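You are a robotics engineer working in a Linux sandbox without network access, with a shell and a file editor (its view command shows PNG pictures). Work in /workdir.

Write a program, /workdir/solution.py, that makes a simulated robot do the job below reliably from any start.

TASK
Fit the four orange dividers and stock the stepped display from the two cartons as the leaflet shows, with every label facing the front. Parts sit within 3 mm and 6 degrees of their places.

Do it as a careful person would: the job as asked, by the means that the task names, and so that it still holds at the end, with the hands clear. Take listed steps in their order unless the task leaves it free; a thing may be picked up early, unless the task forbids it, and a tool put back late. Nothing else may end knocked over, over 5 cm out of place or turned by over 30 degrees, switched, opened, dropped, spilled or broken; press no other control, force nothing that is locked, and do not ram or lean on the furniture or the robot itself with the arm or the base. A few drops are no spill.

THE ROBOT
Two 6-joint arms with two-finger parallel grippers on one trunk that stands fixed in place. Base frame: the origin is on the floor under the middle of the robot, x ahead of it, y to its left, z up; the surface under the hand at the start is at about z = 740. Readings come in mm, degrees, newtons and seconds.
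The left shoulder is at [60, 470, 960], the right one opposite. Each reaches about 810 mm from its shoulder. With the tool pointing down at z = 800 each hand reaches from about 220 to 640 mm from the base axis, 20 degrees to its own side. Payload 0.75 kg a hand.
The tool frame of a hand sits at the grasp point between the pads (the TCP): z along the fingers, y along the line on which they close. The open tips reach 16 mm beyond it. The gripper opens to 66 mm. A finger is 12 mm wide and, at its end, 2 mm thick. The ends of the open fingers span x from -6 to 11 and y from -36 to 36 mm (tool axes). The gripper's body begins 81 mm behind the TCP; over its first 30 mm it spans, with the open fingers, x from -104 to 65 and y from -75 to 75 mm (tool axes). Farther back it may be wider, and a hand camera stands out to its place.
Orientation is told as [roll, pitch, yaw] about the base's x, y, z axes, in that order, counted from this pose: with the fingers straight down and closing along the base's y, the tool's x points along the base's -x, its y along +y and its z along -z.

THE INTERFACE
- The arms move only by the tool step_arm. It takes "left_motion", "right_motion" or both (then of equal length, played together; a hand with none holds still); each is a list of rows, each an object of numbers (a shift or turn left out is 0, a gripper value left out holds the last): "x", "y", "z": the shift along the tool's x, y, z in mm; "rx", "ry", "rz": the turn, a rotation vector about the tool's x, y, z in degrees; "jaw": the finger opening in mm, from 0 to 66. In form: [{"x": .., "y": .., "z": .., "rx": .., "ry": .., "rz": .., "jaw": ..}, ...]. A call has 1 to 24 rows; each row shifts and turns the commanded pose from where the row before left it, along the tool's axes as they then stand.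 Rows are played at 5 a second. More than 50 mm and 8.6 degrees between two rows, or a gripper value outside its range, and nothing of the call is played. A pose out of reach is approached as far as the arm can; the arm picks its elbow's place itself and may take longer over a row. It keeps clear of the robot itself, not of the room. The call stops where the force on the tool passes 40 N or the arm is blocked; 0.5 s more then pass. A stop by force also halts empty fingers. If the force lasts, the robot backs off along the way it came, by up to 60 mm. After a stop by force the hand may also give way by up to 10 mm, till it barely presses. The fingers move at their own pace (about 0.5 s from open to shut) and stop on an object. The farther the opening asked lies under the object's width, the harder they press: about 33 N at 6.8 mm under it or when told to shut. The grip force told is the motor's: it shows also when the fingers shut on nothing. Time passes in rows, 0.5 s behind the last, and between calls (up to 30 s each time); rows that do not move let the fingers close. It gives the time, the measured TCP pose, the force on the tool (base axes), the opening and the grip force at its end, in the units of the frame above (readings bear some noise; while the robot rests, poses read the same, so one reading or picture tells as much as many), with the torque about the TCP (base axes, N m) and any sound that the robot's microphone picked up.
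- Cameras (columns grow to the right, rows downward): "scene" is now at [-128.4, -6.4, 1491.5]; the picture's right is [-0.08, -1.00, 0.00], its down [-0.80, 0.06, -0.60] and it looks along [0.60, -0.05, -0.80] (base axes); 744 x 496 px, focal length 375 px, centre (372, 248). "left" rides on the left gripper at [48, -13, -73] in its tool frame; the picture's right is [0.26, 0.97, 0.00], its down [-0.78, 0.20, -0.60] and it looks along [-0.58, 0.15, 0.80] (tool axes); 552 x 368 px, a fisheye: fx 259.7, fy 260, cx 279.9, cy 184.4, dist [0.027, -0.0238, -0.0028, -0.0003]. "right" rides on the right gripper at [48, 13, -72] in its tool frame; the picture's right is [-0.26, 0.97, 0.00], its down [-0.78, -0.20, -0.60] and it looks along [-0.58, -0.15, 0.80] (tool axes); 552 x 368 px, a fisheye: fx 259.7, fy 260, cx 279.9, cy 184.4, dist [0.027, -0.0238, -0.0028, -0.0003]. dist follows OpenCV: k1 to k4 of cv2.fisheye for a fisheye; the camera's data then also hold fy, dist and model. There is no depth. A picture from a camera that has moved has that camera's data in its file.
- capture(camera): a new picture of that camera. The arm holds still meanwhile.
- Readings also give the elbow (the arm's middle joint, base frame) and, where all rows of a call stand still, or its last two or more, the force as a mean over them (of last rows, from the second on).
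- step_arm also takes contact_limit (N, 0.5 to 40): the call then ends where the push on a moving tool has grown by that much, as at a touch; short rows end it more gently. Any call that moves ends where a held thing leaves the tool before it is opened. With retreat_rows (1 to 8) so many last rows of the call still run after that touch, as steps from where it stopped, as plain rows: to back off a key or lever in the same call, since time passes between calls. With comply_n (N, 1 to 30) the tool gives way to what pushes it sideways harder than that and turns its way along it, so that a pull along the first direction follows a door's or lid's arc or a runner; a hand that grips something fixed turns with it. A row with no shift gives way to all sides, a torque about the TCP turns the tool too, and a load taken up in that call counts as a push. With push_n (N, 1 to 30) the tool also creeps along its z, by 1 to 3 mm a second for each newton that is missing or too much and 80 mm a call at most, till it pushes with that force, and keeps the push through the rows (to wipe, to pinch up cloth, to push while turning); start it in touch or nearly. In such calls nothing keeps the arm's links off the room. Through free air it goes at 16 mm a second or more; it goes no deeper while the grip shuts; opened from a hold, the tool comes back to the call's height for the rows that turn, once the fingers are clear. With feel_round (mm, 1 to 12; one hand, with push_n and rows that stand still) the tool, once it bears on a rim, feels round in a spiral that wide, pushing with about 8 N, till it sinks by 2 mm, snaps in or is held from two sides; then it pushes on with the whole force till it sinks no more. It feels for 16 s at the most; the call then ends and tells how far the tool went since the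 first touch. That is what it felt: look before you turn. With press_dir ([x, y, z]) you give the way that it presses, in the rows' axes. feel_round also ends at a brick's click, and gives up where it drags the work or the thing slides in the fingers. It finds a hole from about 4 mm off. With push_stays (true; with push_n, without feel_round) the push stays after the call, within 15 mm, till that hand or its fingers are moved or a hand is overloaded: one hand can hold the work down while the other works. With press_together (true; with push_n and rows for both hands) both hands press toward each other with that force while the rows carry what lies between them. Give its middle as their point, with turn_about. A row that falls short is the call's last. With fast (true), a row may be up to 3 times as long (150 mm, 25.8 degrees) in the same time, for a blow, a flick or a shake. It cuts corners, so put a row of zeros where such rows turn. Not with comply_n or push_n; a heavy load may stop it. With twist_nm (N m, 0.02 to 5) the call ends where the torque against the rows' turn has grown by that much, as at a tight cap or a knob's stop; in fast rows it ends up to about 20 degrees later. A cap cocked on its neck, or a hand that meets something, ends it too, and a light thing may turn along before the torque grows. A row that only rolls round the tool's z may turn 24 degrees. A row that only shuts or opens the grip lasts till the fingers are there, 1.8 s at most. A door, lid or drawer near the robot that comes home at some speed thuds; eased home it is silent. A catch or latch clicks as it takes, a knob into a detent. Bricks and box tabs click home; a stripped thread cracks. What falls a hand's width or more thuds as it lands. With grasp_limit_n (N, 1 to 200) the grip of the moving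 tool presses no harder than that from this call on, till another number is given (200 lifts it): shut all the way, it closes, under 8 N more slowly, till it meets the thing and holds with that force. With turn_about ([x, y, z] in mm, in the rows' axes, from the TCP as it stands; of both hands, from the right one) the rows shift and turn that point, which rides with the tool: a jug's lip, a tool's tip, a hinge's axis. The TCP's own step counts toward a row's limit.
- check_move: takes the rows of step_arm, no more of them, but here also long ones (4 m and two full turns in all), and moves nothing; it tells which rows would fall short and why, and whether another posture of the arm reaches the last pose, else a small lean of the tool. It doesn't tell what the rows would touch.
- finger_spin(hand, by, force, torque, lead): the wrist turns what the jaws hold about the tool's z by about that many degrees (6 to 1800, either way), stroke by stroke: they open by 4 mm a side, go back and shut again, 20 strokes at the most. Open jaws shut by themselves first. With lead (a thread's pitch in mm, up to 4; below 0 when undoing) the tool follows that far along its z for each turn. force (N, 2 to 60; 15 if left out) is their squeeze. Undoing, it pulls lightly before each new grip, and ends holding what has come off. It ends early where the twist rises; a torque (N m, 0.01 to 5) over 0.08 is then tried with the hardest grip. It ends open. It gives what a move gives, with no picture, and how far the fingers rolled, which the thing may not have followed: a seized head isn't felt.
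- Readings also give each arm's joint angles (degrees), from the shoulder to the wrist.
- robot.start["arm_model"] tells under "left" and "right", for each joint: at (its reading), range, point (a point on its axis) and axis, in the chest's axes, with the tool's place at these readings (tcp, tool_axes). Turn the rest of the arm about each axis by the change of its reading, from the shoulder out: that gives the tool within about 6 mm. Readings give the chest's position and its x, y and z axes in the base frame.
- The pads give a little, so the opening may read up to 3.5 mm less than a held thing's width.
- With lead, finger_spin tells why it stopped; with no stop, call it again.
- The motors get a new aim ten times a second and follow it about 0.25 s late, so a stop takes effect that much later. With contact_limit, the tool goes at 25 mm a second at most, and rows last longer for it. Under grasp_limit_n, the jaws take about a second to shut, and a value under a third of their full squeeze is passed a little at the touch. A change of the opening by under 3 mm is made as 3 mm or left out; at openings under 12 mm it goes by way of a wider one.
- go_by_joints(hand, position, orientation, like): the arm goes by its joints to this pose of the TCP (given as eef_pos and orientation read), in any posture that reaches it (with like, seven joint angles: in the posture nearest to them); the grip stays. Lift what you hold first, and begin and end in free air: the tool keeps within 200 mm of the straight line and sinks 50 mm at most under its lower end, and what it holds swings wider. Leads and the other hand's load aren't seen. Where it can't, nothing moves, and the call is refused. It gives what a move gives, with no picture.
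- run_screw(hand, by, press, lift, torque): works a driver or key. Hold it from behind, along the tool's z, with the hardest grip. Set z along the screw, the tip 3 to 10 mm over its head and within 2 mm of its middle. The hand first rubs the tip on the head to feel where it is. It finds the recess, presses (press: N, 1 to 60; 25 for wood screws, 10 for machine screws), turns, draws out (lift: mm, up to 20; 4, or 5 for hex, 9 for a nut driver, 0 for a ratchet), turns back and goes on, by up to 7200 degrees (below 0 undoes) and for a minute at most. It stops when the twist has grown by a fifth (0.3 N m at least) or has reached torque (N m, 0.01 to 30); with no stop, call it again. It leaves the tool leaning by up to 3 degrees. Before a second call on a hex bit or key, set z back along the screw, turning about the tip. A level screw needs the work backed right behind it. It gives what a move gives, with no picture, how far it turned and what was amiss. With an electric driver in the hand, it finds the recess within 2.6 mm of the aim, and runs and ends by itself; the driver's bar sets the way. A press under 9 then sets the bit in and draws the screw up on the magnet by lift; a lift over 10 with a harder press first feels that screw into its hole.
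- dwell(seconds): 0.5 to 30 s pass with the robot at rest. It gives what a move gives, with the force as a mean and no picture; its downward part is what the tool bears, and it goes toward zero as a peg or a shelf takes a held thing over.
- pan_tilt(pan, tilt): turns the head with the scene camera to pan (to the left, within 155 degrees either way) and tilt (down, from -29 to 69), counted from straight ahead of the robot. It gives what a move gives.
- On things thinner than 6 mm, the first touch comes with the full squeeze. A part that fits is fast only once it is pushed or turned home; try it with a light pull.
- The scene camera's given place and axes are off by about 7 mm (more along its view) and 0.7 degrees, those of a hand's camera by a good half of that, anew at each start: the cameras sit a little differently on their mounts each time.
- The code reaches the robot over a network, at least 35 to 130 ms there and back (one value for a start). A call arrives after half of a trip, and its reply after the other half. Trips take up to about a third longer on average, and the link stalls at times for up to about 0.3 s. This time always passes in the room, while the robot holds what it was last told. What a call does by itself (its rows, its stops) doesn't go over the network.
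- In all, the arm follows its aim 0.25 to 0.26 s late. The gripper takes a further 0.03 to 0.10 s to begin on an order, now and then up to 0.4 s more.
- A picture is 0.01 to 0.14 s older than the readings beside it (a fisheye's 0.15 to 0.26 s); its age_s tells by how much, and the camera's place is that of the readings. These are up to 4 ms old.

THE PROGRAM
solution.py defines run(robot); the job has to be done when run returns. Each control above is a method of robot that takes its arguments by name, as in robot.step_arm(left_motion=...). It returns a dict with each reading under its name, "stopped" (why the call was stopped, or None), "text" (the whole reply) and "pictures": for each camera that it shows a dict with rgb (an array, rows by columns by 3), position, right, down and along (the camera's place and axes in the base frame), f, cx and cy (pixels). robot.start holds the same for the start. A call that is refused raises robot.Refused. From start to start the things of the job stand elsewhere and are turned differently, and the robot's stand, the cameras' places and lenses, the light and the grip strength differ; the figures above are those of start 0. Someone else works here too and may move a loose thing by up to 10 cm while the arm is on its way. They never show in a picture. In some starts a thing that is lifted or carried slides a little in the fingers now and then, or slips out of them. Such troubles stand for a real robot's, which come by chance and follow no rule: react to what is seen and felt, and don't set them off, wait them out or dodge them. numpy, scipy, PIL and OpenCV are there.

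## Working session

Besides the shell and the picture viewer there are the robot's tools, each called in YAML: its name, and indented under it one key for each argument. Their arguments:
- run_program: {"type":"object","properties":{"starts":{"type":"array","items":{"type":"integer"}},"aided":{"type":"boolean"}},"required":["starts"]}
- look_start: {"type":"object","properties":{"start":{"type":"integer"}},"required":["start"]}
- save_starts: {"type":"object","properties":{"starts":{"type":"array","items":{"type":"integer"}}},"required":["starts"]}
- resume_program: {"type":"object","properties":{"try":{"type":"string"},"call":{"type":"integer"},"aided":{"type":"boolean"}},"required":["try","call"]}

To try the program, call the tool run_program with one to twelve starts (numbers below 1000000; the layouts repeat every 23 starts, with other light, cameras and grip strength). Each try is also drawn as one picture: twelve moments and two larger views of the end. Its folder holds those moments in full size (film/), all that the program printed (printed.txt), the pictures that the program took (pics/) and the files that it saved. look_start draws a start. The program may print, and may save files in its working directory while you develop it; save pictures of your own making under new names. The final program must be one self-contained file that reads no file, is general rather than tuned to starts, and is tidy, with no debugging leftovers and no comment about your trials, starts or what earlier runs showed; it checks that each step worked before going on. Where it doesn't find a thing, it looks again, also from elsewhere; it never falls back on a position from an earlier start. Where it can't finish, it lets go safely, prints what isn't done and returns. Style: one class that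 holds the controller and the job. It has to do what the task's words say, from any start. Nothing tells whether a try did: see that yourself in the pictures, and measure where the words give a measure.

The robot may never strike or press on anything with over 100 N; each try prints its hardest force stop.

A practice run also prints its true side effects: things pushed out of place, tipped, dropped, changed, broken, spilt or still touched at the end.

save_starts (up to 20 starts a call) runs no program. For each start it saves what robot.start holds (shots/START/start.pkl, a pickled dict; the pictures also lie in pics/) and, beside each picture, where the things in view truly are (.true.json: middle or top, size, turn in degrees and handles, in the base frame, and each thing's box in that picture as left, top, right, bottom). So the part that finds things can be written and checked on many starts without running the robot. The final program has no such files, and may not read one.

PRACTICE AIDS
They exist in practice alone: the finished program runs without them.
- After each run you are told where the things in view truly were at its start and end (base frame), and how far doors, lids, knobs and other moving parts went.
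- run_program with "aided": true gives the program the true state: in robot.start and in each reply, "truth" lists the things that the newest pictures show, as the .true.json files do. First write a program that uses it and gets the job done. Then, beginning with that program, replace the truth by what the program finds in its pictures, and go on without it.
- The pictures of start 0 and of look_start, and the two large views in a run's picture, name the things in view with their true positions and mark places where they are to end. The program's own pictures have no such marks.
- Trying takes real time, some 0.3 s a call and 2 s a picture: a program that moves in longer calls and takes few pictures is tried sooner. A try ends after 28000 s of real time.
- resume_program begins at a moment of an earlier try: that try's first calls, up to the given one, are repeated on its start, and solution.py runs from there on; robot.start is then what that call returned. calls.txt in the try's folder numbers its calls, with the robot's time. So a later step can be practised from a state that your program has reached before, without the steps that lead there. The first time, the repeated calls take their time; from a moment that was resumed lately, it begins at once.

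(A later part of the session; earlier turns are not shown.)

```bash
cd /workdir/w; cat p1_geom.py p2_models.py p2_tail.py; cut -c1-200 p2_sheet.py | head -8
```

```text
import base64
from contextlib import suppress
from functools import partial

import cv2
import numpy as np
from scipy.optimize import linear_sum_assignment
from scipy.sparse.csgraph import dijkstra
from scipy.spatial import ConvexHull
from scipy.spatial.transform import Rotation


class Record:
    """A bundle of named values."""

    def __init__(self, **values):
        vars(self).update(values)


# ------------------------------------------------------------------ poses (mm, degrees)

X, Y, Z = np.eye(3)


def pose(place=(0, 0, 0), turn=(0, 0, 0)):
    """4x4 pose from a place and a rotation vector or matrix."""
    turn = np.asarray(turn, float)
    out = np.eye(4)
    out[:3, :3] = turn if turn.ndim == 2 else cv2.Rodrigues(np.radians(turn))[0]
    out[:3, 3] = place
    return out


def inverse(frame):
    return pose(-frame[:3, 3] @ frame[:3, :3], frame[:3, :3].T)


def carry(frame, points):
    return points @ frame[:3, :3].T + frame[:3, 3]


def shifted(frame, shift):
    return pose(frame[:3, 3] + shift, frame[:3, :3])


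def nudged(frame, step, pivot=None):
    """The frame shifted by step[:3] and turned by step[3:] about the pivot, in world axes."""
    pivot = frame[:3, 3] if pivot is None else pivot
    return pose(pivot + step[:3], step[3:]) @ shifted(frame, -pivot)


def difference(start, goal):
    """The step for which nudged(start, step) is the goal."""
    turn = Rotation.from_matrix(goal[:3, :3] @ start[:3, :3].T).as_rotvec(degrees=True)
    return np.concatenate([goal[:3, 3] - start[:3, 3], turn])


def between(start, goal, share):
    return nudged(start, difference(start, goal) * share)


def heading(frame):
    return np.degrees(np.arctan2(frame[1, 0], frame[0, 0]))


def lean(frame):
    return np.degrees(np.arccos(np.clip(frame[2, 2], -1, 1)))


def wrapped(angle, period=360):
    return (angle + period / 2) % period - period / 2


def norm(vectors):
    return np.linalg.norm(vectors, axis=-1)


def unit(vectors):
    return vectors / (norm(vectors)[..., None] + 1e-12)


# ------------------------------------------------------------------ shapes made of convex solids


def block(xs, ys, zs):
    return np.array([(x, y, z) for x in xs for y in ys for z in zs], float)


def ring(angles, deep, wide, squareness=2.0):
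    """Points of an oval; angle 0 is its front, on the -x side."""
    c, s = np.cos(np.radians(angles)), np.sin(np.radians(angles))
    radius = (np.abs(c / deep) ** squareness + np.abs(s / wide) ** squareness) ** (-1 / squareness)
    return np.stack([-c * radius, -s * radius], -1)


def drum(*levels):
    """Corners of a round solid; each level is its height and the arguments of ring."""
    angles = np.arange(5, 360, 10)
    return np.vstack([np.c_[ring(angles, *size), np.full(len(angles), z)] for z, *size in levels])


def shape(parts, spacing=3.0, shaded=False):
    """Face planes and edge samples of convex solids, each given as (corners, colour).

    The outline of a shaded shape may look lighter or darker than what is behind it.
    """
    planes, samples = [], []
    for index, (corners, _) in enumerate(parts):
        hull = ConvexHull(corners)
        faces = hull.equations
        planes.append(faces[np.unique(faces.round(3) + 0.0, axis=0, return_index=True)[1]])
        for face, (triangle, neighbours) in enumerate(zip(hull.simplices, hull.neighbors)):
            for opposite, other in enumerate(neighbours):
                a, b = corners[np.delete(triangle, opposite)]
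                count = round(norm(b - a) / spacing + 0.3)
                if other > face and count and faces[face, :3] @ faces[other, :3] < 0.9995:
                    rest = np.r_[(b - a) / count, faces[face, :3], faces[other, :3], index]
                    points = a + np.outer((np.arange(count) + 0.5) / count, b - a)
                    samples.append(np.c_[points, np.tile(rest, (count, 1))])
    samples = np.vstack(samples)
    corners = np.vstack([part[0] for part in parts])
    low, high = corners.min(0), corners.max(0)
    return Record(parts=parts, planes=np.vstack(planes).astype(np.float32),
                  firsts=np.cumsum([0] + [len(p) for p in planes[:-1]]),
                  colours=np.array([part[1] for part in parts], float),
                  edge=samples[:, :3], along=samples[:, 3:6], sides=samples[:, 6:12].reshape(-1, 2, 3),
                  owner=samples[:, 12].astype(int), corners=corners, low=low, high=high,
                  middle=(low + high) / 2, radius=norm(corners - (low + high) / 2).max(), shaded=shaded, labels=[], trim=0)


def foot(form, frame):
    """Where a shape would stand if it were let go at this pose: under its origin, at the height of its lowest corner."""
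    return np.r_[frame[:2, 3], carry(frame, form.corners)[:, 2].min() - form.low[2]]


def cast(origin, rays, things):
    """For each ray the distance to the first hit, the thing, its solid and its colour."""
    depth = np.full(len(rays), np.inf)
    which, solid = np.full((2, len(rays)), -1)
    colour = np.tile(WALL, (len(rays), 1))
    for index, thing in enumerate(things):
        form = thing.shape
        start, ways = carry(inverse(thing.pose), origin), rays @ thing.pose[:3, :3]
        ends = (np.array([form.low, form.high])[:, None] - start) / np.where(ways == 0, 1e-9, ways)
        near = np.flatnonzero(np.maximum(ends.min(0).max(1), 0) < ends.max(0).min(1) + 1)
        if not len(near):
            continue
        slope = ways[near].astype(np.float32) @ form.planes[:, :3].T
        slope[slope == 0] = 1e-9
        reach = -(form.planes @ np.r_[start, 1]).astype(np.float32) / slope
        enter = np.maximum.reduceat(np.where(slope < 0, reach, -np.inf), form.firsts, axis=1)
        leave = np.minimum.reduceat(np.where(slope > 0, reach, np.inf), form.firsts, axis=1)
        enter[(enter > leave) | (enter <= 0)] = np.inf
        first, distance = enter.argmin(1), enter.min(1)
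        closer = distance < depth[near]
        hit = near[closer]
        depth[hit], which[hit], solid[hit] = distance[closer], index, first[closer]
        colour[hit] = form.colours[first[closer]]
    return depth, which, solid, colour


def gaps(points, things, far=40.0):
    """How far each point is from the nearest of the things, up to far; negative inside."""
    gap = np.full(len(points), far)
    low, high = points.min(0) - far, points.max(0) + far
    for thing in things:
        form = thing.shape
        middle = carry(thing.pose, form.middle)
        if norm(middle - np.clip(middle, low, high)) > form.radius:
            continue
        local = (points - thing.pose[:3, 3]) @ thing.pose[:3, :3]
        outside = np.maximum(np.maximum(form.low - local, local - form.high), 0)
        near = np.flatnonzero(np.einsum('nk,nk->n', outside, outside) < far ** 2)
        if len(near):
            height = local[near].astype(np.float32) @ form.planes[:, :3].T + form.planes[:, 3]
            gap[near] = np.minimum(gap[near], np.maximum.reduceat(height, form.firsts, axis=1).min(1))
    return gap


# ------------------------------------------------------------------ what the things look like

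TABLE = 740.0
LENS_RADIUS, GAMMA = 272, 2.4
WHITE, WALL, WOOD, BLACK = (1, 1, 1), (0.82, 0.82, 0.78), (0.75, 0.62, 0.47), (0.17, 0.17, 0.17)
TEAL, YELLOW, SLATE = (0.22, 0.47, 0.52), (0.98, 0.92, 0.5), (0.42, 0.46, 0.5)
ORANGE, CARD, PALE = (0.85, 0.3, 0.15), (0.62, 0.46, 0.3), (0.93, 0.91, 0.9)
SAGE, BLUE, MINT, PLUM = (0.5, 0.63, 0.38), (0.4, 0.7, 0.95), (0.85, 0.92, 0.6), (0.45, 0.3, 0.48)

# Display frame: the middle of its front bottom edge, x into its depth, y to the left.
FRONT, BACK = (48.8, 11), (136.8, 45)
SLOTS, SLOT_DEPTH = (31.6, -126.9), 13.3
BACK_LIP = (97.4, 58.4)


def display_shape():
    inner = (-213.6, 213.6)
    parts = [(block(xs, inner, (0, top)), WHITE) for xs, top in (
        ((0, 9.4), 24.5), ((9.4, 88), FRONT[1]), ((88, BACK_LIP[0]), BACK_LIP[1]),
        ((BACK_LIP[0], 175.8), BACK[1]), ((175.8, 185.4), 118.6))]
    for ys in ((213.6, 223.2), (-223.2, -213.6)):
        parts += [(block((0, 88), ys, (0, 38.7)), WHITE), (block((88, 185.4), ys, (0, 72.8)), WHITE)]
    for x, low, high, inset in ((0, -0.8, 24.5, 2.6), (88, 45.2, 58.4, 0.9), (175.8, 77.9, 118.6, 0)):
        parts.append((block((x - 0.05, x), inner, (low, high)), TEAL))
        for y in (123.9, -47, -171.1) if inset else ():
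            parts.append((block((x - 0.1, x - 0.05), (y - 19.2, y + 19.2), (low + inset, high - inset)), YELLOW))
    for y in SLOTS:
        for (x, floor), top in ((FRONT, 24.1), (BACK, 58.3)):
            parts.append((block((x - 38.75, x + 38.75), (y - 6.5, y + 6.5), (floor, top)), SLATE))
            parts.append((block((x - 35.9, x + 35.9), (y - 3.9, y + 3.9), (top, top + 0.03)), BLACK))
    return shape(parts, 4)


def finger_shape(side):
    tip = np.array([(6.1, 0, 17.2), (-3.9, 0, 17.3), (5.6, 2, 18.2), (-6, 2, 17), (13, 7, -35), (16.2, 24.2, -33.6),
                    (-29.4, 7.1, -54), (-30, 26, -53), (1.6, 7.1, -53.2)])
    root = np.array([(x, y, z) for y in (8.1, 26.3) for x, z in (
        (12, -33), (20.6, -39.5), (24.5, -44.5), (25, -49.8), (16, -60), (12.5, -79.4), (-30, -80), (-33.8, -56.6))])
    return shape([(tip * [1, side, 1], BLACK), (root * [1, side, 1], BLACK)], 2)


def rest_shape():
    return shape([(block((-40, 40), (-95, 95), (0, 4)), CARD)]
                 + [(block((-38, 38), (y - 6, y + 6), (4, 24)), CARD) for y in (-75, -25, 25, 75)], 4)


def carton_shape():
    xs, ys = (-135, 135), (-100, 100)
    return shape([(block(xs, ys, (0, 4)), CARD)]
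                 + [(block(wall, ys, (0, 35)), CARD) for wall in ((-135, -131), (131, 135))]
                 + [(block(xs, wall, (0, 35)), CARD) for wall in ((-100, -96), (96, 100))], 5)


DISPLAY, REST, CARTON = display_shape(), rest_shape(), carton_shape()
DIVIDER = shape([(block((-34, 34), (-2, 2), (0, 48)), ORANGE)], 2, True)
COLLAR = shape([(block((-44, 44), (-11, 11), (0, 26)), CARD)], 100)
# The table, the leaflet's shelf, the leaflet, and the shelf's shadow.
FURNITURE = shape([(block((-320, 450), (-690, 690), (-30, 0)), WOOD), (block((245, 420), (-305, 305), (130, 155)), WHITE),
                   (block((270, 420), (-230, 230), (155, 500)), WHITE), (block((190, 450), (-340, 340), (-1, 0.1)), CARD)], 100)
# The room that the robot keeps for its own base.
BASE = Record(shape=shape([(block((-300, 210), (-700, 700), (700, 828)), BLACK)], 200), pose=pose())
TALC = shape([(drum((3, 20, 34, 3.1), (6, 23.9, 35, 3.1), (124.2, 23.9, 35, 3.1), (140.2, 16.2, 23.4, 2.7)), PALE),
              (drum((140.2, 20, 20), (146.3, 20, 20)), SAGE), (drum((146.3, 22.1, 22.1), (166.6, 22.1, 22.1)), SAGE)], 2.5, True)
CAN = shape([(drum((2, 23.7, 23.7), (76, 23.7, 23.7)), BLACK), (drum((76, 24.4, 24.4), (127.7, 24.4, 24.4)), BLACK)], 2.5, True)
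GEL = shape([(drum((3, 25, 25), (91.9, 25.8, 25.8), (115.5, 11.9, 11.9)), BLUE),
             (drum((115.5, 12, 12), (119.3, 12, 12)), PALE), (drum((119.3, 14.9, 14.9), (136.1, 14.9, 14.9)), PALE)], 2.5, True)
TUB = shape([(drum((3, 25.6, 25.6), (6, 27.7, 27.7), (54.5, 27.7, 27.7), (68.2, 22.1, 22.1)), PALE),
             (drum((68.2, 23, 23), (73.9, 23, 23)), PALE), (drum((73.9, 25.5, 25.5), (85.5, 25.5, 25.5)), PALE)], 2.5, True)
GLUE = shape([(drum((2.5, 13.8, 18), (7, 16.1, 21.4), (63.4, 16.1, 21.4), (75.2, 8.9, 8.9)), PALE),
              (drum((75.2, 9.7, 9.7), (91.1, 9.7, 9.7)), PALE),
              (drum((91.1, 7.9, 7.9), (96.5, 6.5, 6.5), (108.9, 2.3, 2.3)), PALE)], 2.5, True)
BOX = shape([(block(xs, (-72.8, 72.8), zs), colour) for xs, zs, colour in (
    ((-19.9, 19.9), (0, 4.3), PLUM), ((-19.9, 19.9), (4.3, 34), MINT), ((-19.9, -15.4), (34, 34.03), PLUM))], 2.5, True)
FINGERS = {side: finger_shape(side) for side in (1, -1)}
MOUNTS = {'left': pose((48, -13, -71.7), (-31.2, -24.02, 72.44)),
          'right': pose((48, 13, -71.7), (-25.76, -33.46, 100.77))}


def wrapper(size, angles, heights):
    """The points of a label that is wrapped round an oval, about one to the millimetre."""
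    count = round(np.radians(angles[1] - angles[0]) * (size[0] + size[1]) / 2)
    line = ring(np.linspace(*angles, count), *size)
    return np.array([np.c_[line, np.full(count, z)] for z in range(heights[1], heights[0], -1)])


def panel(corner, down, rows):
    """The points of a flat label as wide as the toothpaste box."""
    return corner - Y * np.arange(142)[:, None] + down * np.arange(rows)[:, None, None]


LABEL_POINTS = ((TALC, wrapper((23.9, 35, 3.1), (-58, 58), (6, 120))), (CAN, wrapper((24.4, 24.4), (-75, 55), (7, 83)) * [0.975, 0.975, 1]),
                (GEL, wrapper((25.9, 25.9), (-95, 95), (6, 76))), (TUB, wrapper((27.7, 27.7), (-85, 150), (8, 56))),
                (GLUE, wrapper((16.2, 21.6), (-80, 80), (6, 52))),
                (BOX, panel((18.5, 70.5, 34), -X, 38)), (BOX, panel((-19.9, 70.5, 32.5), -Z, 30)))


def attach_labels():
    sheet = cv2.imdecode(np.frombuffer(base64.b64decode(LABEL_SHEET), np.uint8), cv2.IMREAD_GRAYSCALE)
    for form, points in LABEL_POINTS:
        rows, columns = points.shape[:2]
        normals = unit(np.cross(np.gradient(points, axis=0), np.gradient(points, axis=1)))
        form.labels.append(Record(points=points, normals=normals, ink=sheet[:rows, :columns] / 255))
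        if form is CAN:
            form.labels.append(Record(points=points * [-1, -1, 1], normals=normals * [-1, -1, 1], ink=form.labels[0].ink))
        sheet = sheet[rows:]


attach_labels()
# The labels one below the other, a pixel to each of their points, as a WebP picture.
LABEL_SHEET = """
UklGRpYMAABXRUJQVlA4IIoMAAAwVgCdASqQAKYBPsFYpkynpSQiqhQLSPAYCWludGBoeRom2aSErujj6V0TnesA409rkNmqjfUQi3G4j5o5XlBUpwPQZE/+
djLTTp91i38w8yYPDFOnH9TqgIWk//tUAiOrPlcnxk5gIWgkkC3GbGGopBxnvBJeVShk+4sfDFSJ39prBbcFIoI6uC/TmFFq8UGg0r0W6AdHdE2ftT/74opO
IYFO9WPx2Fq5U1OvbvOntyGa7qjfoT2580QtC2wywDxDdJpUkFhRGOdxAbxyQc64FW5RJINtxRFmkyWrKFhS2U5GCRcxmaAc0Re5ZLsowr7Im5DxKAuhQYzy
1EODC3cxrEkRrVmmA05Aj8ekQqelepMZaqRHLnZCYtnub991FH6TekhqSn6XYguof3ZjGR2YJ1r3zgu6ms9q5EC1feuw5fVY9+VhKGct7DpG+IOiXMknjRfp
TERFrtmdDdLnDQI75OTOb+tpNEu5cEsDQHUBUe+5c28wpyIO+9Ten3XZOnjdCknH46tQ7yFPufxT5jqhhdrCv1FIt9QAuS16fOj0Zon58860bQ8mhopsid3z
+kt2Yc2HV8mE2Tin6Eh45mhJavMtWtc/bOSdtr/aVdgX2SDEXfADkguvk3xvyG0PMR7UTv7Xv7p7lItKiQLi3cHl+bYFRgbElgZeN8kZ7I9qjLnMajHsEi1J
```

```bash
cd /workdir/w; cat p3_see.py p4_fit.py
```

```text
# ------------------------------------------------------------------ pictures


def make_view(picture, frame=None):
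    """A picture with its lens and the pose of its camera."""
    if frame is None:
        axes = np.array([picture['right'], picture['down'], picture['along']]).T
        frame = pose(picture['position'], Rotation.from_matrix(axes).as_matrix())
    image = np.asarray(picture['rgb'], np.float32)
    view = Record(image=image, light=(image / 255) ** GAMMA, pose=frame, guess=frame, dist=picture.get('dist'), blockers=[],
                  focal=np.array([picture['f'], picture.get('fy', picture['f'])]),
                  centre=np.array([picture['cx'], picture['cy']]), free=np.zeros(image.shape[:2], np.uint8))
    view.free[3:-3, 3:-3] = 1
    view.grey = np.log(cv2.GaussianBlur(image.mean(2), (0, 0), 0.6) + 15)
    if view.dist is not None:
        rows, columns = np.indices(view.free.shape)
        view.free[np.hypot(columns - view.centre[0], rows - view.centre[1]) > LENS_RADIUS] = 0
    return view


def bend(view, angle):
    return 1 + sum(k * angle ** (2 * n + 2) for n, k in enumerate(view.dist))


def project(view, points):
    local = (points - view.pose[:3, 3]) @ view.pose[:3, :3]
    if view.dist is None:
        return local[..., :2] / np.maximum(local[..., 2:], 1) * view.focal + view.centre
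    off = norm(local[..., :2]) + 1e-9
    angle = np.minimum(np.arctan2(off, local[..., 2]), 1.45)
    return local[..., :2] * (angle * bend(view, angle) / off)[..., None] * view.focal + view.centre


def rays_of(view, pixels):
    flat = (pixels - view.centre) / view.focal
    if view.dist is not None:
        angle = off = norm(flat) + 1e-9
        for _ in range(5):
            angle = np.minimum(off / bend(view, angle), 1.45)
        flat = flat * (np.tan(angle) / off)[..., None]
    return unit(np.concatenate([flat, np.ones_like(flat[..., :1])], -1)) @ view.pose[:3, :3].T


def lookup(image, pixels, method=cv2.INTER_LINEAR):
    """The image's values at any array of pixels; zero outside of it."""
    flat = np.asarray(pixels, np.float32).reshape(-1, 2)
    padded = np.resize(flat, (len(flat) // 1024 + 1, 1024, 2))
    values = cv2.remap(image, padded, None, method).reshape(-1, *image.shape[2:])
    return values[:len(flat)].reshape(*pixels.shape[:-1], *image.shape[2:])


def is_free(view, pixels):
    return lookup(view.free, pixels, cv2.INTER_NEAREST) > 0


def pixel_rates(view, points, pivot):
    """How the points' pixels move with each of the six numbers of a nudge: (points, 2, 6)."""
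    base = project(view, points)
    shift = np.stack([project(view, points + 0.05 * axis) - base for axis in (X, Y, Z)], -1) / 0.05
    return np.concatenate([shift, np.radians(np.cross((points - pivot)[:, None], shift))], -1)


def outline(view, thing, others):
    """The samples of the thing's edges that should show as a change of colour or, at a crease, of shade."""
    form, eye = thing.shape, view.pose[:3, 3]
    facing = np.einsum('nsk,nk->ns', form.sides, carry(inverse(thing.pose), eye) - form.edge) > 0
    crease = facing.all(1) & (form.sides.prod(1).sum(1) < 0.3) & form.shaded
    index = np.flatnonzero((facing[:, 0] != facing[:, 1]) | crease)
    index = index[is_free(view, project(view, carry(thing.pose, form.edge[index])))]
    if not len(index):
        return Record(index=index)

    def moved(by):
        return project(view, carry(thing.pose, form.edge[index] + by))

    pixels = moved(0)
    along = (moved(0.1 * form.along[index]) - pixels) * 10
    normals = unit(along[:, ::-1] * [-1, 1])
    normals *= np.sign(((moved(0.1 * form.sides[index].sum(1)) - pixels) * normals).sum(1))[:, None]
    probes = pixels + np.array([-2, -0.3, 0.3, 2])[:, None, None] * normals
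    _, which, solid, colour = cast(eye, rays_of(view, probes.reshape(-1, 2)), [thing] + others)
    which, solid, colour = which.reshape(4, -1), solid.reshape(4, -1), colour.reshape(4, -1, 3)
    distinct = (norm(colour[2] - colour[1]) > 0.15) | (form.shaded & (which[2] != 0)) | (crease[index] & (solid[2] == solid[1]))
    keep = ((which[1] == 0) & (solid[1] == form.owner[index]) & distinct
            & (norm(colour[0] - colour[1]) < 0.15) & (norm(colour[3] - colour[2]) < 0.15))
    return Record(index=index[keep], normals=normals[keep], inside=colour[1, keep], outside=colour[2, keep],
                  length=np.minimum(norm(along[keep]), 6), shaded=form.shaded)


def find_edges(view, pixels, marks, reach):
    """Looks along the marks' normals for their change of colour: offsets in pixels, and which were found."""
    steps = np.arange(-reach - 1.5, reach + 1.6, 0.5)
    sideways = np.array([-1.2, 0, 1.2])[:, None, None, None] * (marks.normals[:, ::-1] * [-1, 1])[:, None]
    probes = pixels[:, None] + steps[:, None] * marks.normals[:, None] + sideways
    profile = lookup(view.light, probes, cv2.INTER_CUBIC).mean(0)
    rise = (profile[:, 4:] + 2 * profile[:, 3:-1] - 2 * profile[:, 1:-3] - profile[:, :-4]) / 4
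    change = marks.outside ** GAMMA - marks.inside ** GAMMA
    expected = norm(change) / norm(marks.outside ** GAMMA + marks.inside ** GAMMA)
    slope = np.einsum('nsc,nc->ns', rise, unit(change))
    if marks.shaded:
        trust = np.minimum(expected, 0.6)[:, None]
        slope, expected = trust * slope + (1 - trust) * norm(rise), expected / 2
    steps, light = steps[3:-3], norm(profile[:, 3:-3]) + 0.01
    peaks = (slope[:, 1:-1] >= slope[:, :-2]) & (slope[:, 1:-1] >= slope[:, 2:])
    best = (peaks * slope[:, 1:-1] / light ** 0.6 * np.exp(-0.5 * (steps / reach) ** 2)).argmax(1)
    rows = np.arange(len(best))
    before, peak, after = (slope[rows, best + k] for k in range(3))
    offsets = steps[best] + np.clip(0.25 * (before - after) / (before - 2 * peak + after - 1e-12), -0.5, 0.5)
    return offsets, peaks[rows, best] & (peak / light[rows, best] > np.maximum(0.045, 0.13 * expected))


def spread(*spans):
    """Every combination of the given values, one in each row."""
    return np.stack(np.meshgrid(*spans, indexing='ij'), -1).reshape(-1, len(spans))


def edge_scores(view, thing, others, options, blur):
    """How well the thing's outline meets the picture's edges at each of many poses near its own."""
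    marks = outline(view, thing, others)
    if not len(marks.index):
        return np.zeros(len(options))
    few = slice(None, None, len(marks.index) // 250 + 1)
    pixels = project(view, thing.shape.edge[marks.index[few]] @ options[:, :3, :3].transpose(0, 2, 1) + options[:, None, :3, 3])
    image = np.log(cv2.GaussianBlur(view.image, (0, 0), blur) + 12)
    step, other = (lookup(image, pixels + blur * way) - lookup(image, pixels - blur * way)
                   for way in (marks.normals[few], marks.normals[few, ::-1] * [-1, 1]))
    change = np.log((marks.outside + 0.06) / (marks.inside + 0.06))[few]
    agreement = np.tanh(4 * np.einsum('mnc,nc->mn', step, change) / (norm(change) ** 2 + 0.3))
    if marks.shaded:
        trust = np.minimum(norm(change) / 2, 0.6)
        agreement = trust * agreement + (1 - trust) * (np.tanh(4 * norm(step)) - np.tanh(4 * norm(other)))
    return agreement * is_free(view, pixels) @ marks.length[few] / marks.length[few].sum()


def depth_map(view, things):
    """The distance to the nearest of the things at or beside every fourth pixel."""
    height, width = view.free.shape
    pixels = spread(np.arange(0, height + 3, 4), np.arange(0, width + 3, 4))[:, ::-1]
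    depth = cast(view.pose[:3, 3], rays_of(view, pixels), things)[0].reshape((height + 6) // 4, -1)
    return cv2.erode(np.minimum(depth, 1e4).astype(np.float32), np.ones((3, 3)))


def label_in_view(view, frame, label, depth):
    """The label's points, their pixels and how well each is seen."""
    points = carry(frame, label.points)
    pixels, sight = project(view, points), view.pose[:3, 3] - points
    facing = (label.normals @ frame[:3, :3].T * unit(sight)).sum(-1)
    clear = is_free(view, pixels) & (lookup(depth, pixels / 4, cv2.INTER_NEAREST) > norm(sight) - 3)
    return points, pixels, (np.clip((facing - 0.2) / 0.25, 0, 1) * clear).astype(np.float32)


def band(layers, weight, blur):
    """The layers without their grain and without their shading."""
    stack = np.dstack([layers * weight[..., None], weight + 1e-4]).astype(np.float32)
    fine, broad = (cv2.GaussianBlur(stack, (0, 0), sigma) for sigma in (blur, 3.5 + blur))
    return fine[..., :-1] / fine[..., -1:] - broad[..., :-1] / broad[..., -1:]


# ------------------------------------------------------------------ fitting poses to pictures


def firmness(*spreads):
    """The information matrix of a nudge whose six numbers have these standard deviations."""
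    return np.diag(1 / np.square(spreads))


def edge_evidence(view, thing, marks, reach):
    """Normal equations for a nudge of the thing that brings its edges onto those in the picture."""
    points = carry(thing.pose, (thing.shape.edge + thing.shape.trim)[marks.index])
    offsets, found = find_edges(view, project(view, points), marks, reach)
    rates = np.einsum('nk,nkj->nj', marks.normals, pixel_rates(view, points, thing.pose[:3, 3]))
    scale = max(0.45, reach / 4)
    weights = found / (1 + (offsets / scale) ** 2) ** 2 * marks.length / 25 / scale ** 2
    agreement = found / (1 + (offsets / max(scale, marks.shaded)) ** 2) ** 2
    return rates.T @ (rates * weights[:, None]), rates.T @ (weights * offsets), agreement @ marks.length, marks.length.sum()


def likeness(ink, seen, weight):
    """The correlation of a label with what is seen of it, and the ratio of their strengths."""
    ink_power, seen_power = (weight * ink ** 2).sum() + 1e-6, (weight * seen ** 2).sum() + 1e-6
    return (weight * ink * seen).sum() / np.sqrt(ink_power * seen_power), np.sqrt(seen_power / ink_power), ink_power


def label_score(view, frame, form, depth, blur=1.3):
    """How surely the labels show at this pose: correlation, less for a scrap of a label."""
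    best = 0
    for label in form.labels:
        _, pixels, weight = label_in_view(view, frame, label, depth)
        if weight.sum() > 150:
            ink, seen = np.moveaxis(band(np.dstack([label.ink, lookup(view.grey, pixels)]), weight, blur), -1, 0)
            correlation, _, power = likeness(ink, seen, weight)
            best = max(best, correlation * power / (power + 1))
    return best


def label_evidence(view, thing, depth, reach):
    """Normal equations for a nudge of the thing that brings its labels onto those in the picture."""
    matrix, vector, blur = np.zeros((6, 6)), np.zeros(6), max(0.8, reach / 4)
    for label in thing.shape.labels:
        points, pixels, weight = label_in_view(view, thing.pose, label, depth)
        if weight.sum() < 150:
            continue
        slope = np.dstack([lookup(view.grey, pixels + step) - lookup(view.grey, pixels - step) for step in np.eye(2) / 2])
        rates = pixel_rates(view, points.reshape(-1, 3), thing.pose[:3, 3]).reshape(*slope.shape, 6)
        layers = np.dstack([label.ink, lookup(view.grey, pixels), np.einsum('hwk,hwkj->hwj', slope, rates)])
        layers, weight = band(layers, weight, blur).reshape(-1, 8), weight.ravel()
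        correlation, gain, _ = likeness(layers[:, 0], layers[:, 1], weight)
        if correlation > 0.35:
            misses, rates = gain * layers[:, 0] - layers[:, 1], layers[:, 2:]
            noise = np.average(misses ** 2, weights=weight)
            weight = weight / (1 + misses ** 2 / (9 * noise)) / (noise * 250 * blur ** 2)
            matrix += rates.T @ (rates * weight[:, None])
            vector += rates.T @ (weight * misses)
    return matrix, vector


def as_camera_nudge(view, thing):
    """The nudge of the thing that looks the same as a nudge of the camera: 6x6."""
    out = -np.eye(6)
    out[:3, 3:] = np.radians(np.cross(np.eye(3), view.pose[:3, 3] - thing.pose[:3, 3])).T
    return out


def around(thing, view, scenery):
    return [other for other in scenery + view.blockers if other is not thing]


def fit(views, shown, loose, scenery, reaches, labels=True):
    """Moves the cameras and the loose things until the shown things match the pictures.

    Each of them is tied to its .guess by its .firm. The shown things get a .match from 0 to 1.
    """
    movers = views + loose
    pairs = [Record(view=view, thing=thing) for thing in shown for view in views]
    for pair in pairs:
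        pair.others = around(pair.thing, pair.view, scenery)
        pair.depth = depth_map(pair.view, pair.others) if labels and pair.thing.shape.labels else None
    for turn, reach in enumerate(reaches):
        matrix, vector = np.zeros((6 * len(movers),) * 2), np.zeros(6 * len(movers))
        for thing in shown:
            thing.agreed = thing.seen = 0
        for pair in pairs:
            view, thing = pair.view, pair.thing
            if turn == 0 or reach != reaches[turn - 1] or thing.shape.shaded:
                pair.marks = outline(view, thing, pair.others)
            if not len(pair.marks.index):
                continue
            normal, right, agreed, seen = edge_evidence(view, thing, pair.marks, reach)
            thing.agreed, thing.seen = thing.agreed + agreed, thing.seen + seen
            if pair.depth is not None:
                more = label_evidence(view, thing, pair.depth, reach)
                normal, right = normal + more[0], right + more[1]
            link = np.hstack([as_camera_nudge(view, thing) * (mover is view) + np.eye(6) * (mover is thing)
                              for mover in movers])
            matrix += link.T @ normal @ link
            vector += link.T @ right
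        spans = [slice(6 * place, 6 * place + 6) for place in range(len(movers))]
        for mover, span in zip(movers, spans):
            mover.evidence = matrix[span, span].copy()
            matrix[span, span] += mover.firm
            vector[span] += mover.firm @ difference(mover.pose, mover.guess)
        doubt = np.linalg.inv(matrix)
        for mover, span in zip(movers, spans):
            mover.pose, mover.doubt = nudged(mover.pose, doubt[span] @ vector), doubt[span, span]
    for thing in shown:
        thing.match = thing.agreed / (thing.seen + 20)


def steady(view):
    """A copy of the view whose camera a fit leaves where it is."""
    return Record(**{**vars(view), 'guess': view.pose, 'firm': 1e6 * np.eye(6)})


def turned(frame, angle):
    return frame @ pose(turn=Z * angle)


def peaks(scores, places, apart, count):
    """The indices of the best scores whose places lie apart."""
    scores, chosen = scores.copy(), []
    while len(chosen) < count and np.isfinite(scores.max()):
        chosen.append(scores.argmax())
        scores[norm(places - places[chosen[-1]]) < apart] = -np.inf
    return chosen


def locate(view, thing, scenery, span, rise, any_heading):
    """The best fit of a standing thing within span of its place and about rise of its height, as a new record."""
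    form, others = thing.shape, around(thing, view, scenery)
    depth, camera = depth_map(view, others) if form.labels else None, steady(view)
    scenery = [other for other in scenery if other is not thing]
    shifts = spread(*[np.linspace(-span, span, 2 * round(span / 1.8) + 1)] * 2, (-rise, 0, rise))
    oval = form in (TALC, GLUE)
    options, scores = [], []
    for turn in (0,) if not any_heading else (0, 180) if form is BOX else range(0, 180, 20) if oval else (0,):
        trial = Record(shape=form, pose=turned(thing.pose, turn))
        options += [shifted(trial.pose, shift) for shift in shifts]
        scores += list(edge_scores(view, trial, others, np.array(options[-len(shifts):]), 2.5))
    places = np.c_[np.array(options)[:, :2, 3], 6 * np.array(options)[:, :2, 0]]
    starts = [options[index] for index in peaks(np.array(scores), places, 4, 5)]
    trials = []
    for start in starts[:1] + [thing.pose] + starts[1:]:
        trial = Record(shape=form, pose=start, guess=pose(thing.pose[:3, 3], start[:3, :3]),
                       firm=firmness(span / 3, span / 3, rise, *((3, 1.5) if form is DIVIDER else (0.2, 0.2)), 8))
        fit([camera], [trial], [trial], scenery, (5, 4, 3, 3), labels=False)
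        if form.labels and form is not BOX:
            turns = np.arange(-12, 13, 3)
            turns = turns if not any_heading else np.r_[turns, turns + 180] if oval else range(0, 360, 4)
            score, turn = max((label_score(view, turned(trial.pose, turn), form, depth, 1.8), turn) for turn in turns)
            if score > 0.4:
                trial.pose, trial.guess = turned(trial.pose, turn), turned(trial.guess, turn)
        fit([camera], [trial], [trial], scenery, (4, 3, 3, 2, 2))
        trial.label = label_score(view, trial.pose, form, depth)
        trials.append(trial)
        if trial.match > 0.65 and trial.label > 0.7:
            break
    return max(trials, key=lambda trial: trial.match + trial.label)


def fit_held(view, form, start, grip, scenery, spreads, reaches):
    """The fit of a held thing whose shift and turn about the grip have these spreads: ahead, across the fingers, up."""
    across = view.tool[:3, 1]
    ahead = unit(np.cross(across, start[:3, 2]))
    about_grip = np.eye(6)
    about_grip[:3, 3:] = np.radians(np.cross(np.eye(3), grip - start[:3, 3])).T
    link = np.kron(np.eye(2), [ahead, across, np.cross(ahead, across)]) @ about_grip
    trial = Record(shape=form, pose=start, guess=start, firm=link.T @ firmness(*spreads) @ link)
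    fit([steady(view)], [trial], [trial], scenery, reaches)
    return trial


def portrait(view, thing, scenery):
    """A copy of the thing's shape with the very outline and looks that it has in this picture."""
    form, eye, others = Record(**vars(thing.shape)), view.pose[:3, 3], around(thing, view, scenery)
    marks = outline(view, thing, others)
    if len(marks.index):
        points = carry(thing.pose, form.edge[marks.index])
        offsets, found = find_edges(view, project(view, points), marks, 5)
        rates = np.einsum('nk,nkj->nj', marks.normals, pixel_rates(view, points, eye)[..., :3]) @ thing.pose[:3, :3]
        near = found * np.exp(-norm(form.edge[:, None] - form.edge[marks.index]) ** 2 / 30)
        form.trim = near @ (rates * (offsets / norm(rates) ** 2)[:, None]) / (near.sum(1, keepdims=True) + 0.05)
    height, width = view.free.shape
    pixels = spread(np.arange(0, height, 2.0), np.arange(0, width, 2.0))[:, ::-1]
    rays = rays_of(view, pixels)
    depth, which = cast(eye, rays, [thing] + others)[:2]
    inside = cv2.erode(np.uint8((which == 0) & is_free(view, pixels)).reshape(height // 2, -1), np.ones((7, 7)))
    left, top, wide, high = cv2.boundingRect(inside)
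    if inside.sum() > 900:
        layers = np.c_[carry(inverse(thing.pose), eye + rays * np.minimum(depth, 400)[:, None]),
                       -rays @ thing.pose[:3, :3] * inside.reshape(-1, 1), lookup(view.grey, pixels)]
        layers = layers.reshape(*inside.shape, 7)[top:top + high, left:left + wide]
        form.labels = [Record(points=layers[..., :3], normals=layers[..., 3:6], ink=layers[..., 6])]
    return form


def locate_held(view, thing, scenery):
    """The best fit of a held thing's portrait, as a new record; it is sought widely unless it sits as it did."""
    form, grip, across = thing.portrait, carry(view.tool, thing.grasp.contact), view.tool[:3, 1]
    others = scenery + view.blockers
    depth = depth_map(view, others)

    def settled(start, spreads, reaches):
        trial = fit_held(view, form, start, grip, scenery, spreads, reaches)
        trial.label = label_score(view, trial.pose, form, depth)
        trial.score = trial.match + trial.label
        return trial

    thin = thing.shape is DIVIDER
    trials = [settled(thing.pose, (0.5, 0.4, 0.7, 1, 0.5, 1) if thin else (1.5, 0.5, 1.5, 1.5, 2.5, 1.2), (5, 4, 3, 2, 2))]
    if thing.shape is BOX:
        squaring = np.degrees(np.cross(thing.pose[:3, 0], across)) * np.sign(thing.pose[:3, 0] @ across)
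        trials += [settled(nudged(thing.pose, np.r_[0, 0, 0, share * squaring], grip), (1.5, 2, 2, 4, 2.5, 2), (7, 5, 4, 3, 2, 2))
                   for share in (0.3, 0.8)]
    if max(trial.label for trial in trials) < 0.8:
        shifts = spread(range(-6, 7, 3), range(-18, 4, 3)) @ [unit(np.cross(across, Z)), Z]
        options, scores = [], []
        for swing in range(-40, 101, 5) if thin else range(-20, 21, 4):
            swung = Record(shape=form, pose=nudged(thing.pose, np.r_[0, 0, 0, swing * across], grip))
            options += [shifted(swung.pose, shift) for shift in shifts]
            scores += list(edge_scores(view, swung, others, np.array(options[-len(shifts):]), 4))
        options = np.array(options)
        for index in peaks(np.array(scores), (options[:, :3] @ [[30, -30], [0, 0], [0, 0], [1, 1]]).reshape(-1, 6), 8, 4):
            trials.append(settled(options[index], (2, 0.5, 2, 1, 3, 1), (9, 9, 6, 6, 4, 3, 2, 2)))
    trials[0].score += 0.15 if thin else 0.05
    return max(trials, key=lambda trial: trial.score)


def likely_displays(view, options):
    """Of many poses of the display, three apart whose teal strips lie best on teal in the picture."""
    red, green, blue = np.moveaxis(cv2.GaussianBlur(view.image, (0, 0), 0.7) + 6, -1, 0)
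    teal = np.clip((np.log(np.minimum(green, 1.1 * blue) / red) - 0.1) / 0.3, 0, 1) * view.free
    teal = cv2.GaussianBlur(teal, (0, 0), 1 if view.dist is None else 3)
    ys = np.r_[np.linspace(-205, 205, 24), -235, -222, 222, 235]
    points = np.array([(x, y, z) for x, z in ((0, 6), (0, 18), (88.6, 52), (176.9, 84), (176.9, 112)) for y in ys])
    pixels = project(view, points @ options[:, :3, :3].transpose(0, 2, 1) + options[:, None, :3, 3])
    scores = lookup(teal, pixels) @ np.where(np.abs(points[:, 1]) < 214, 1, -1)
    return options[peaks(scores, pixels.reshape(len(options), -1) / np.sqrt(len(points)), 8, 3)]
```

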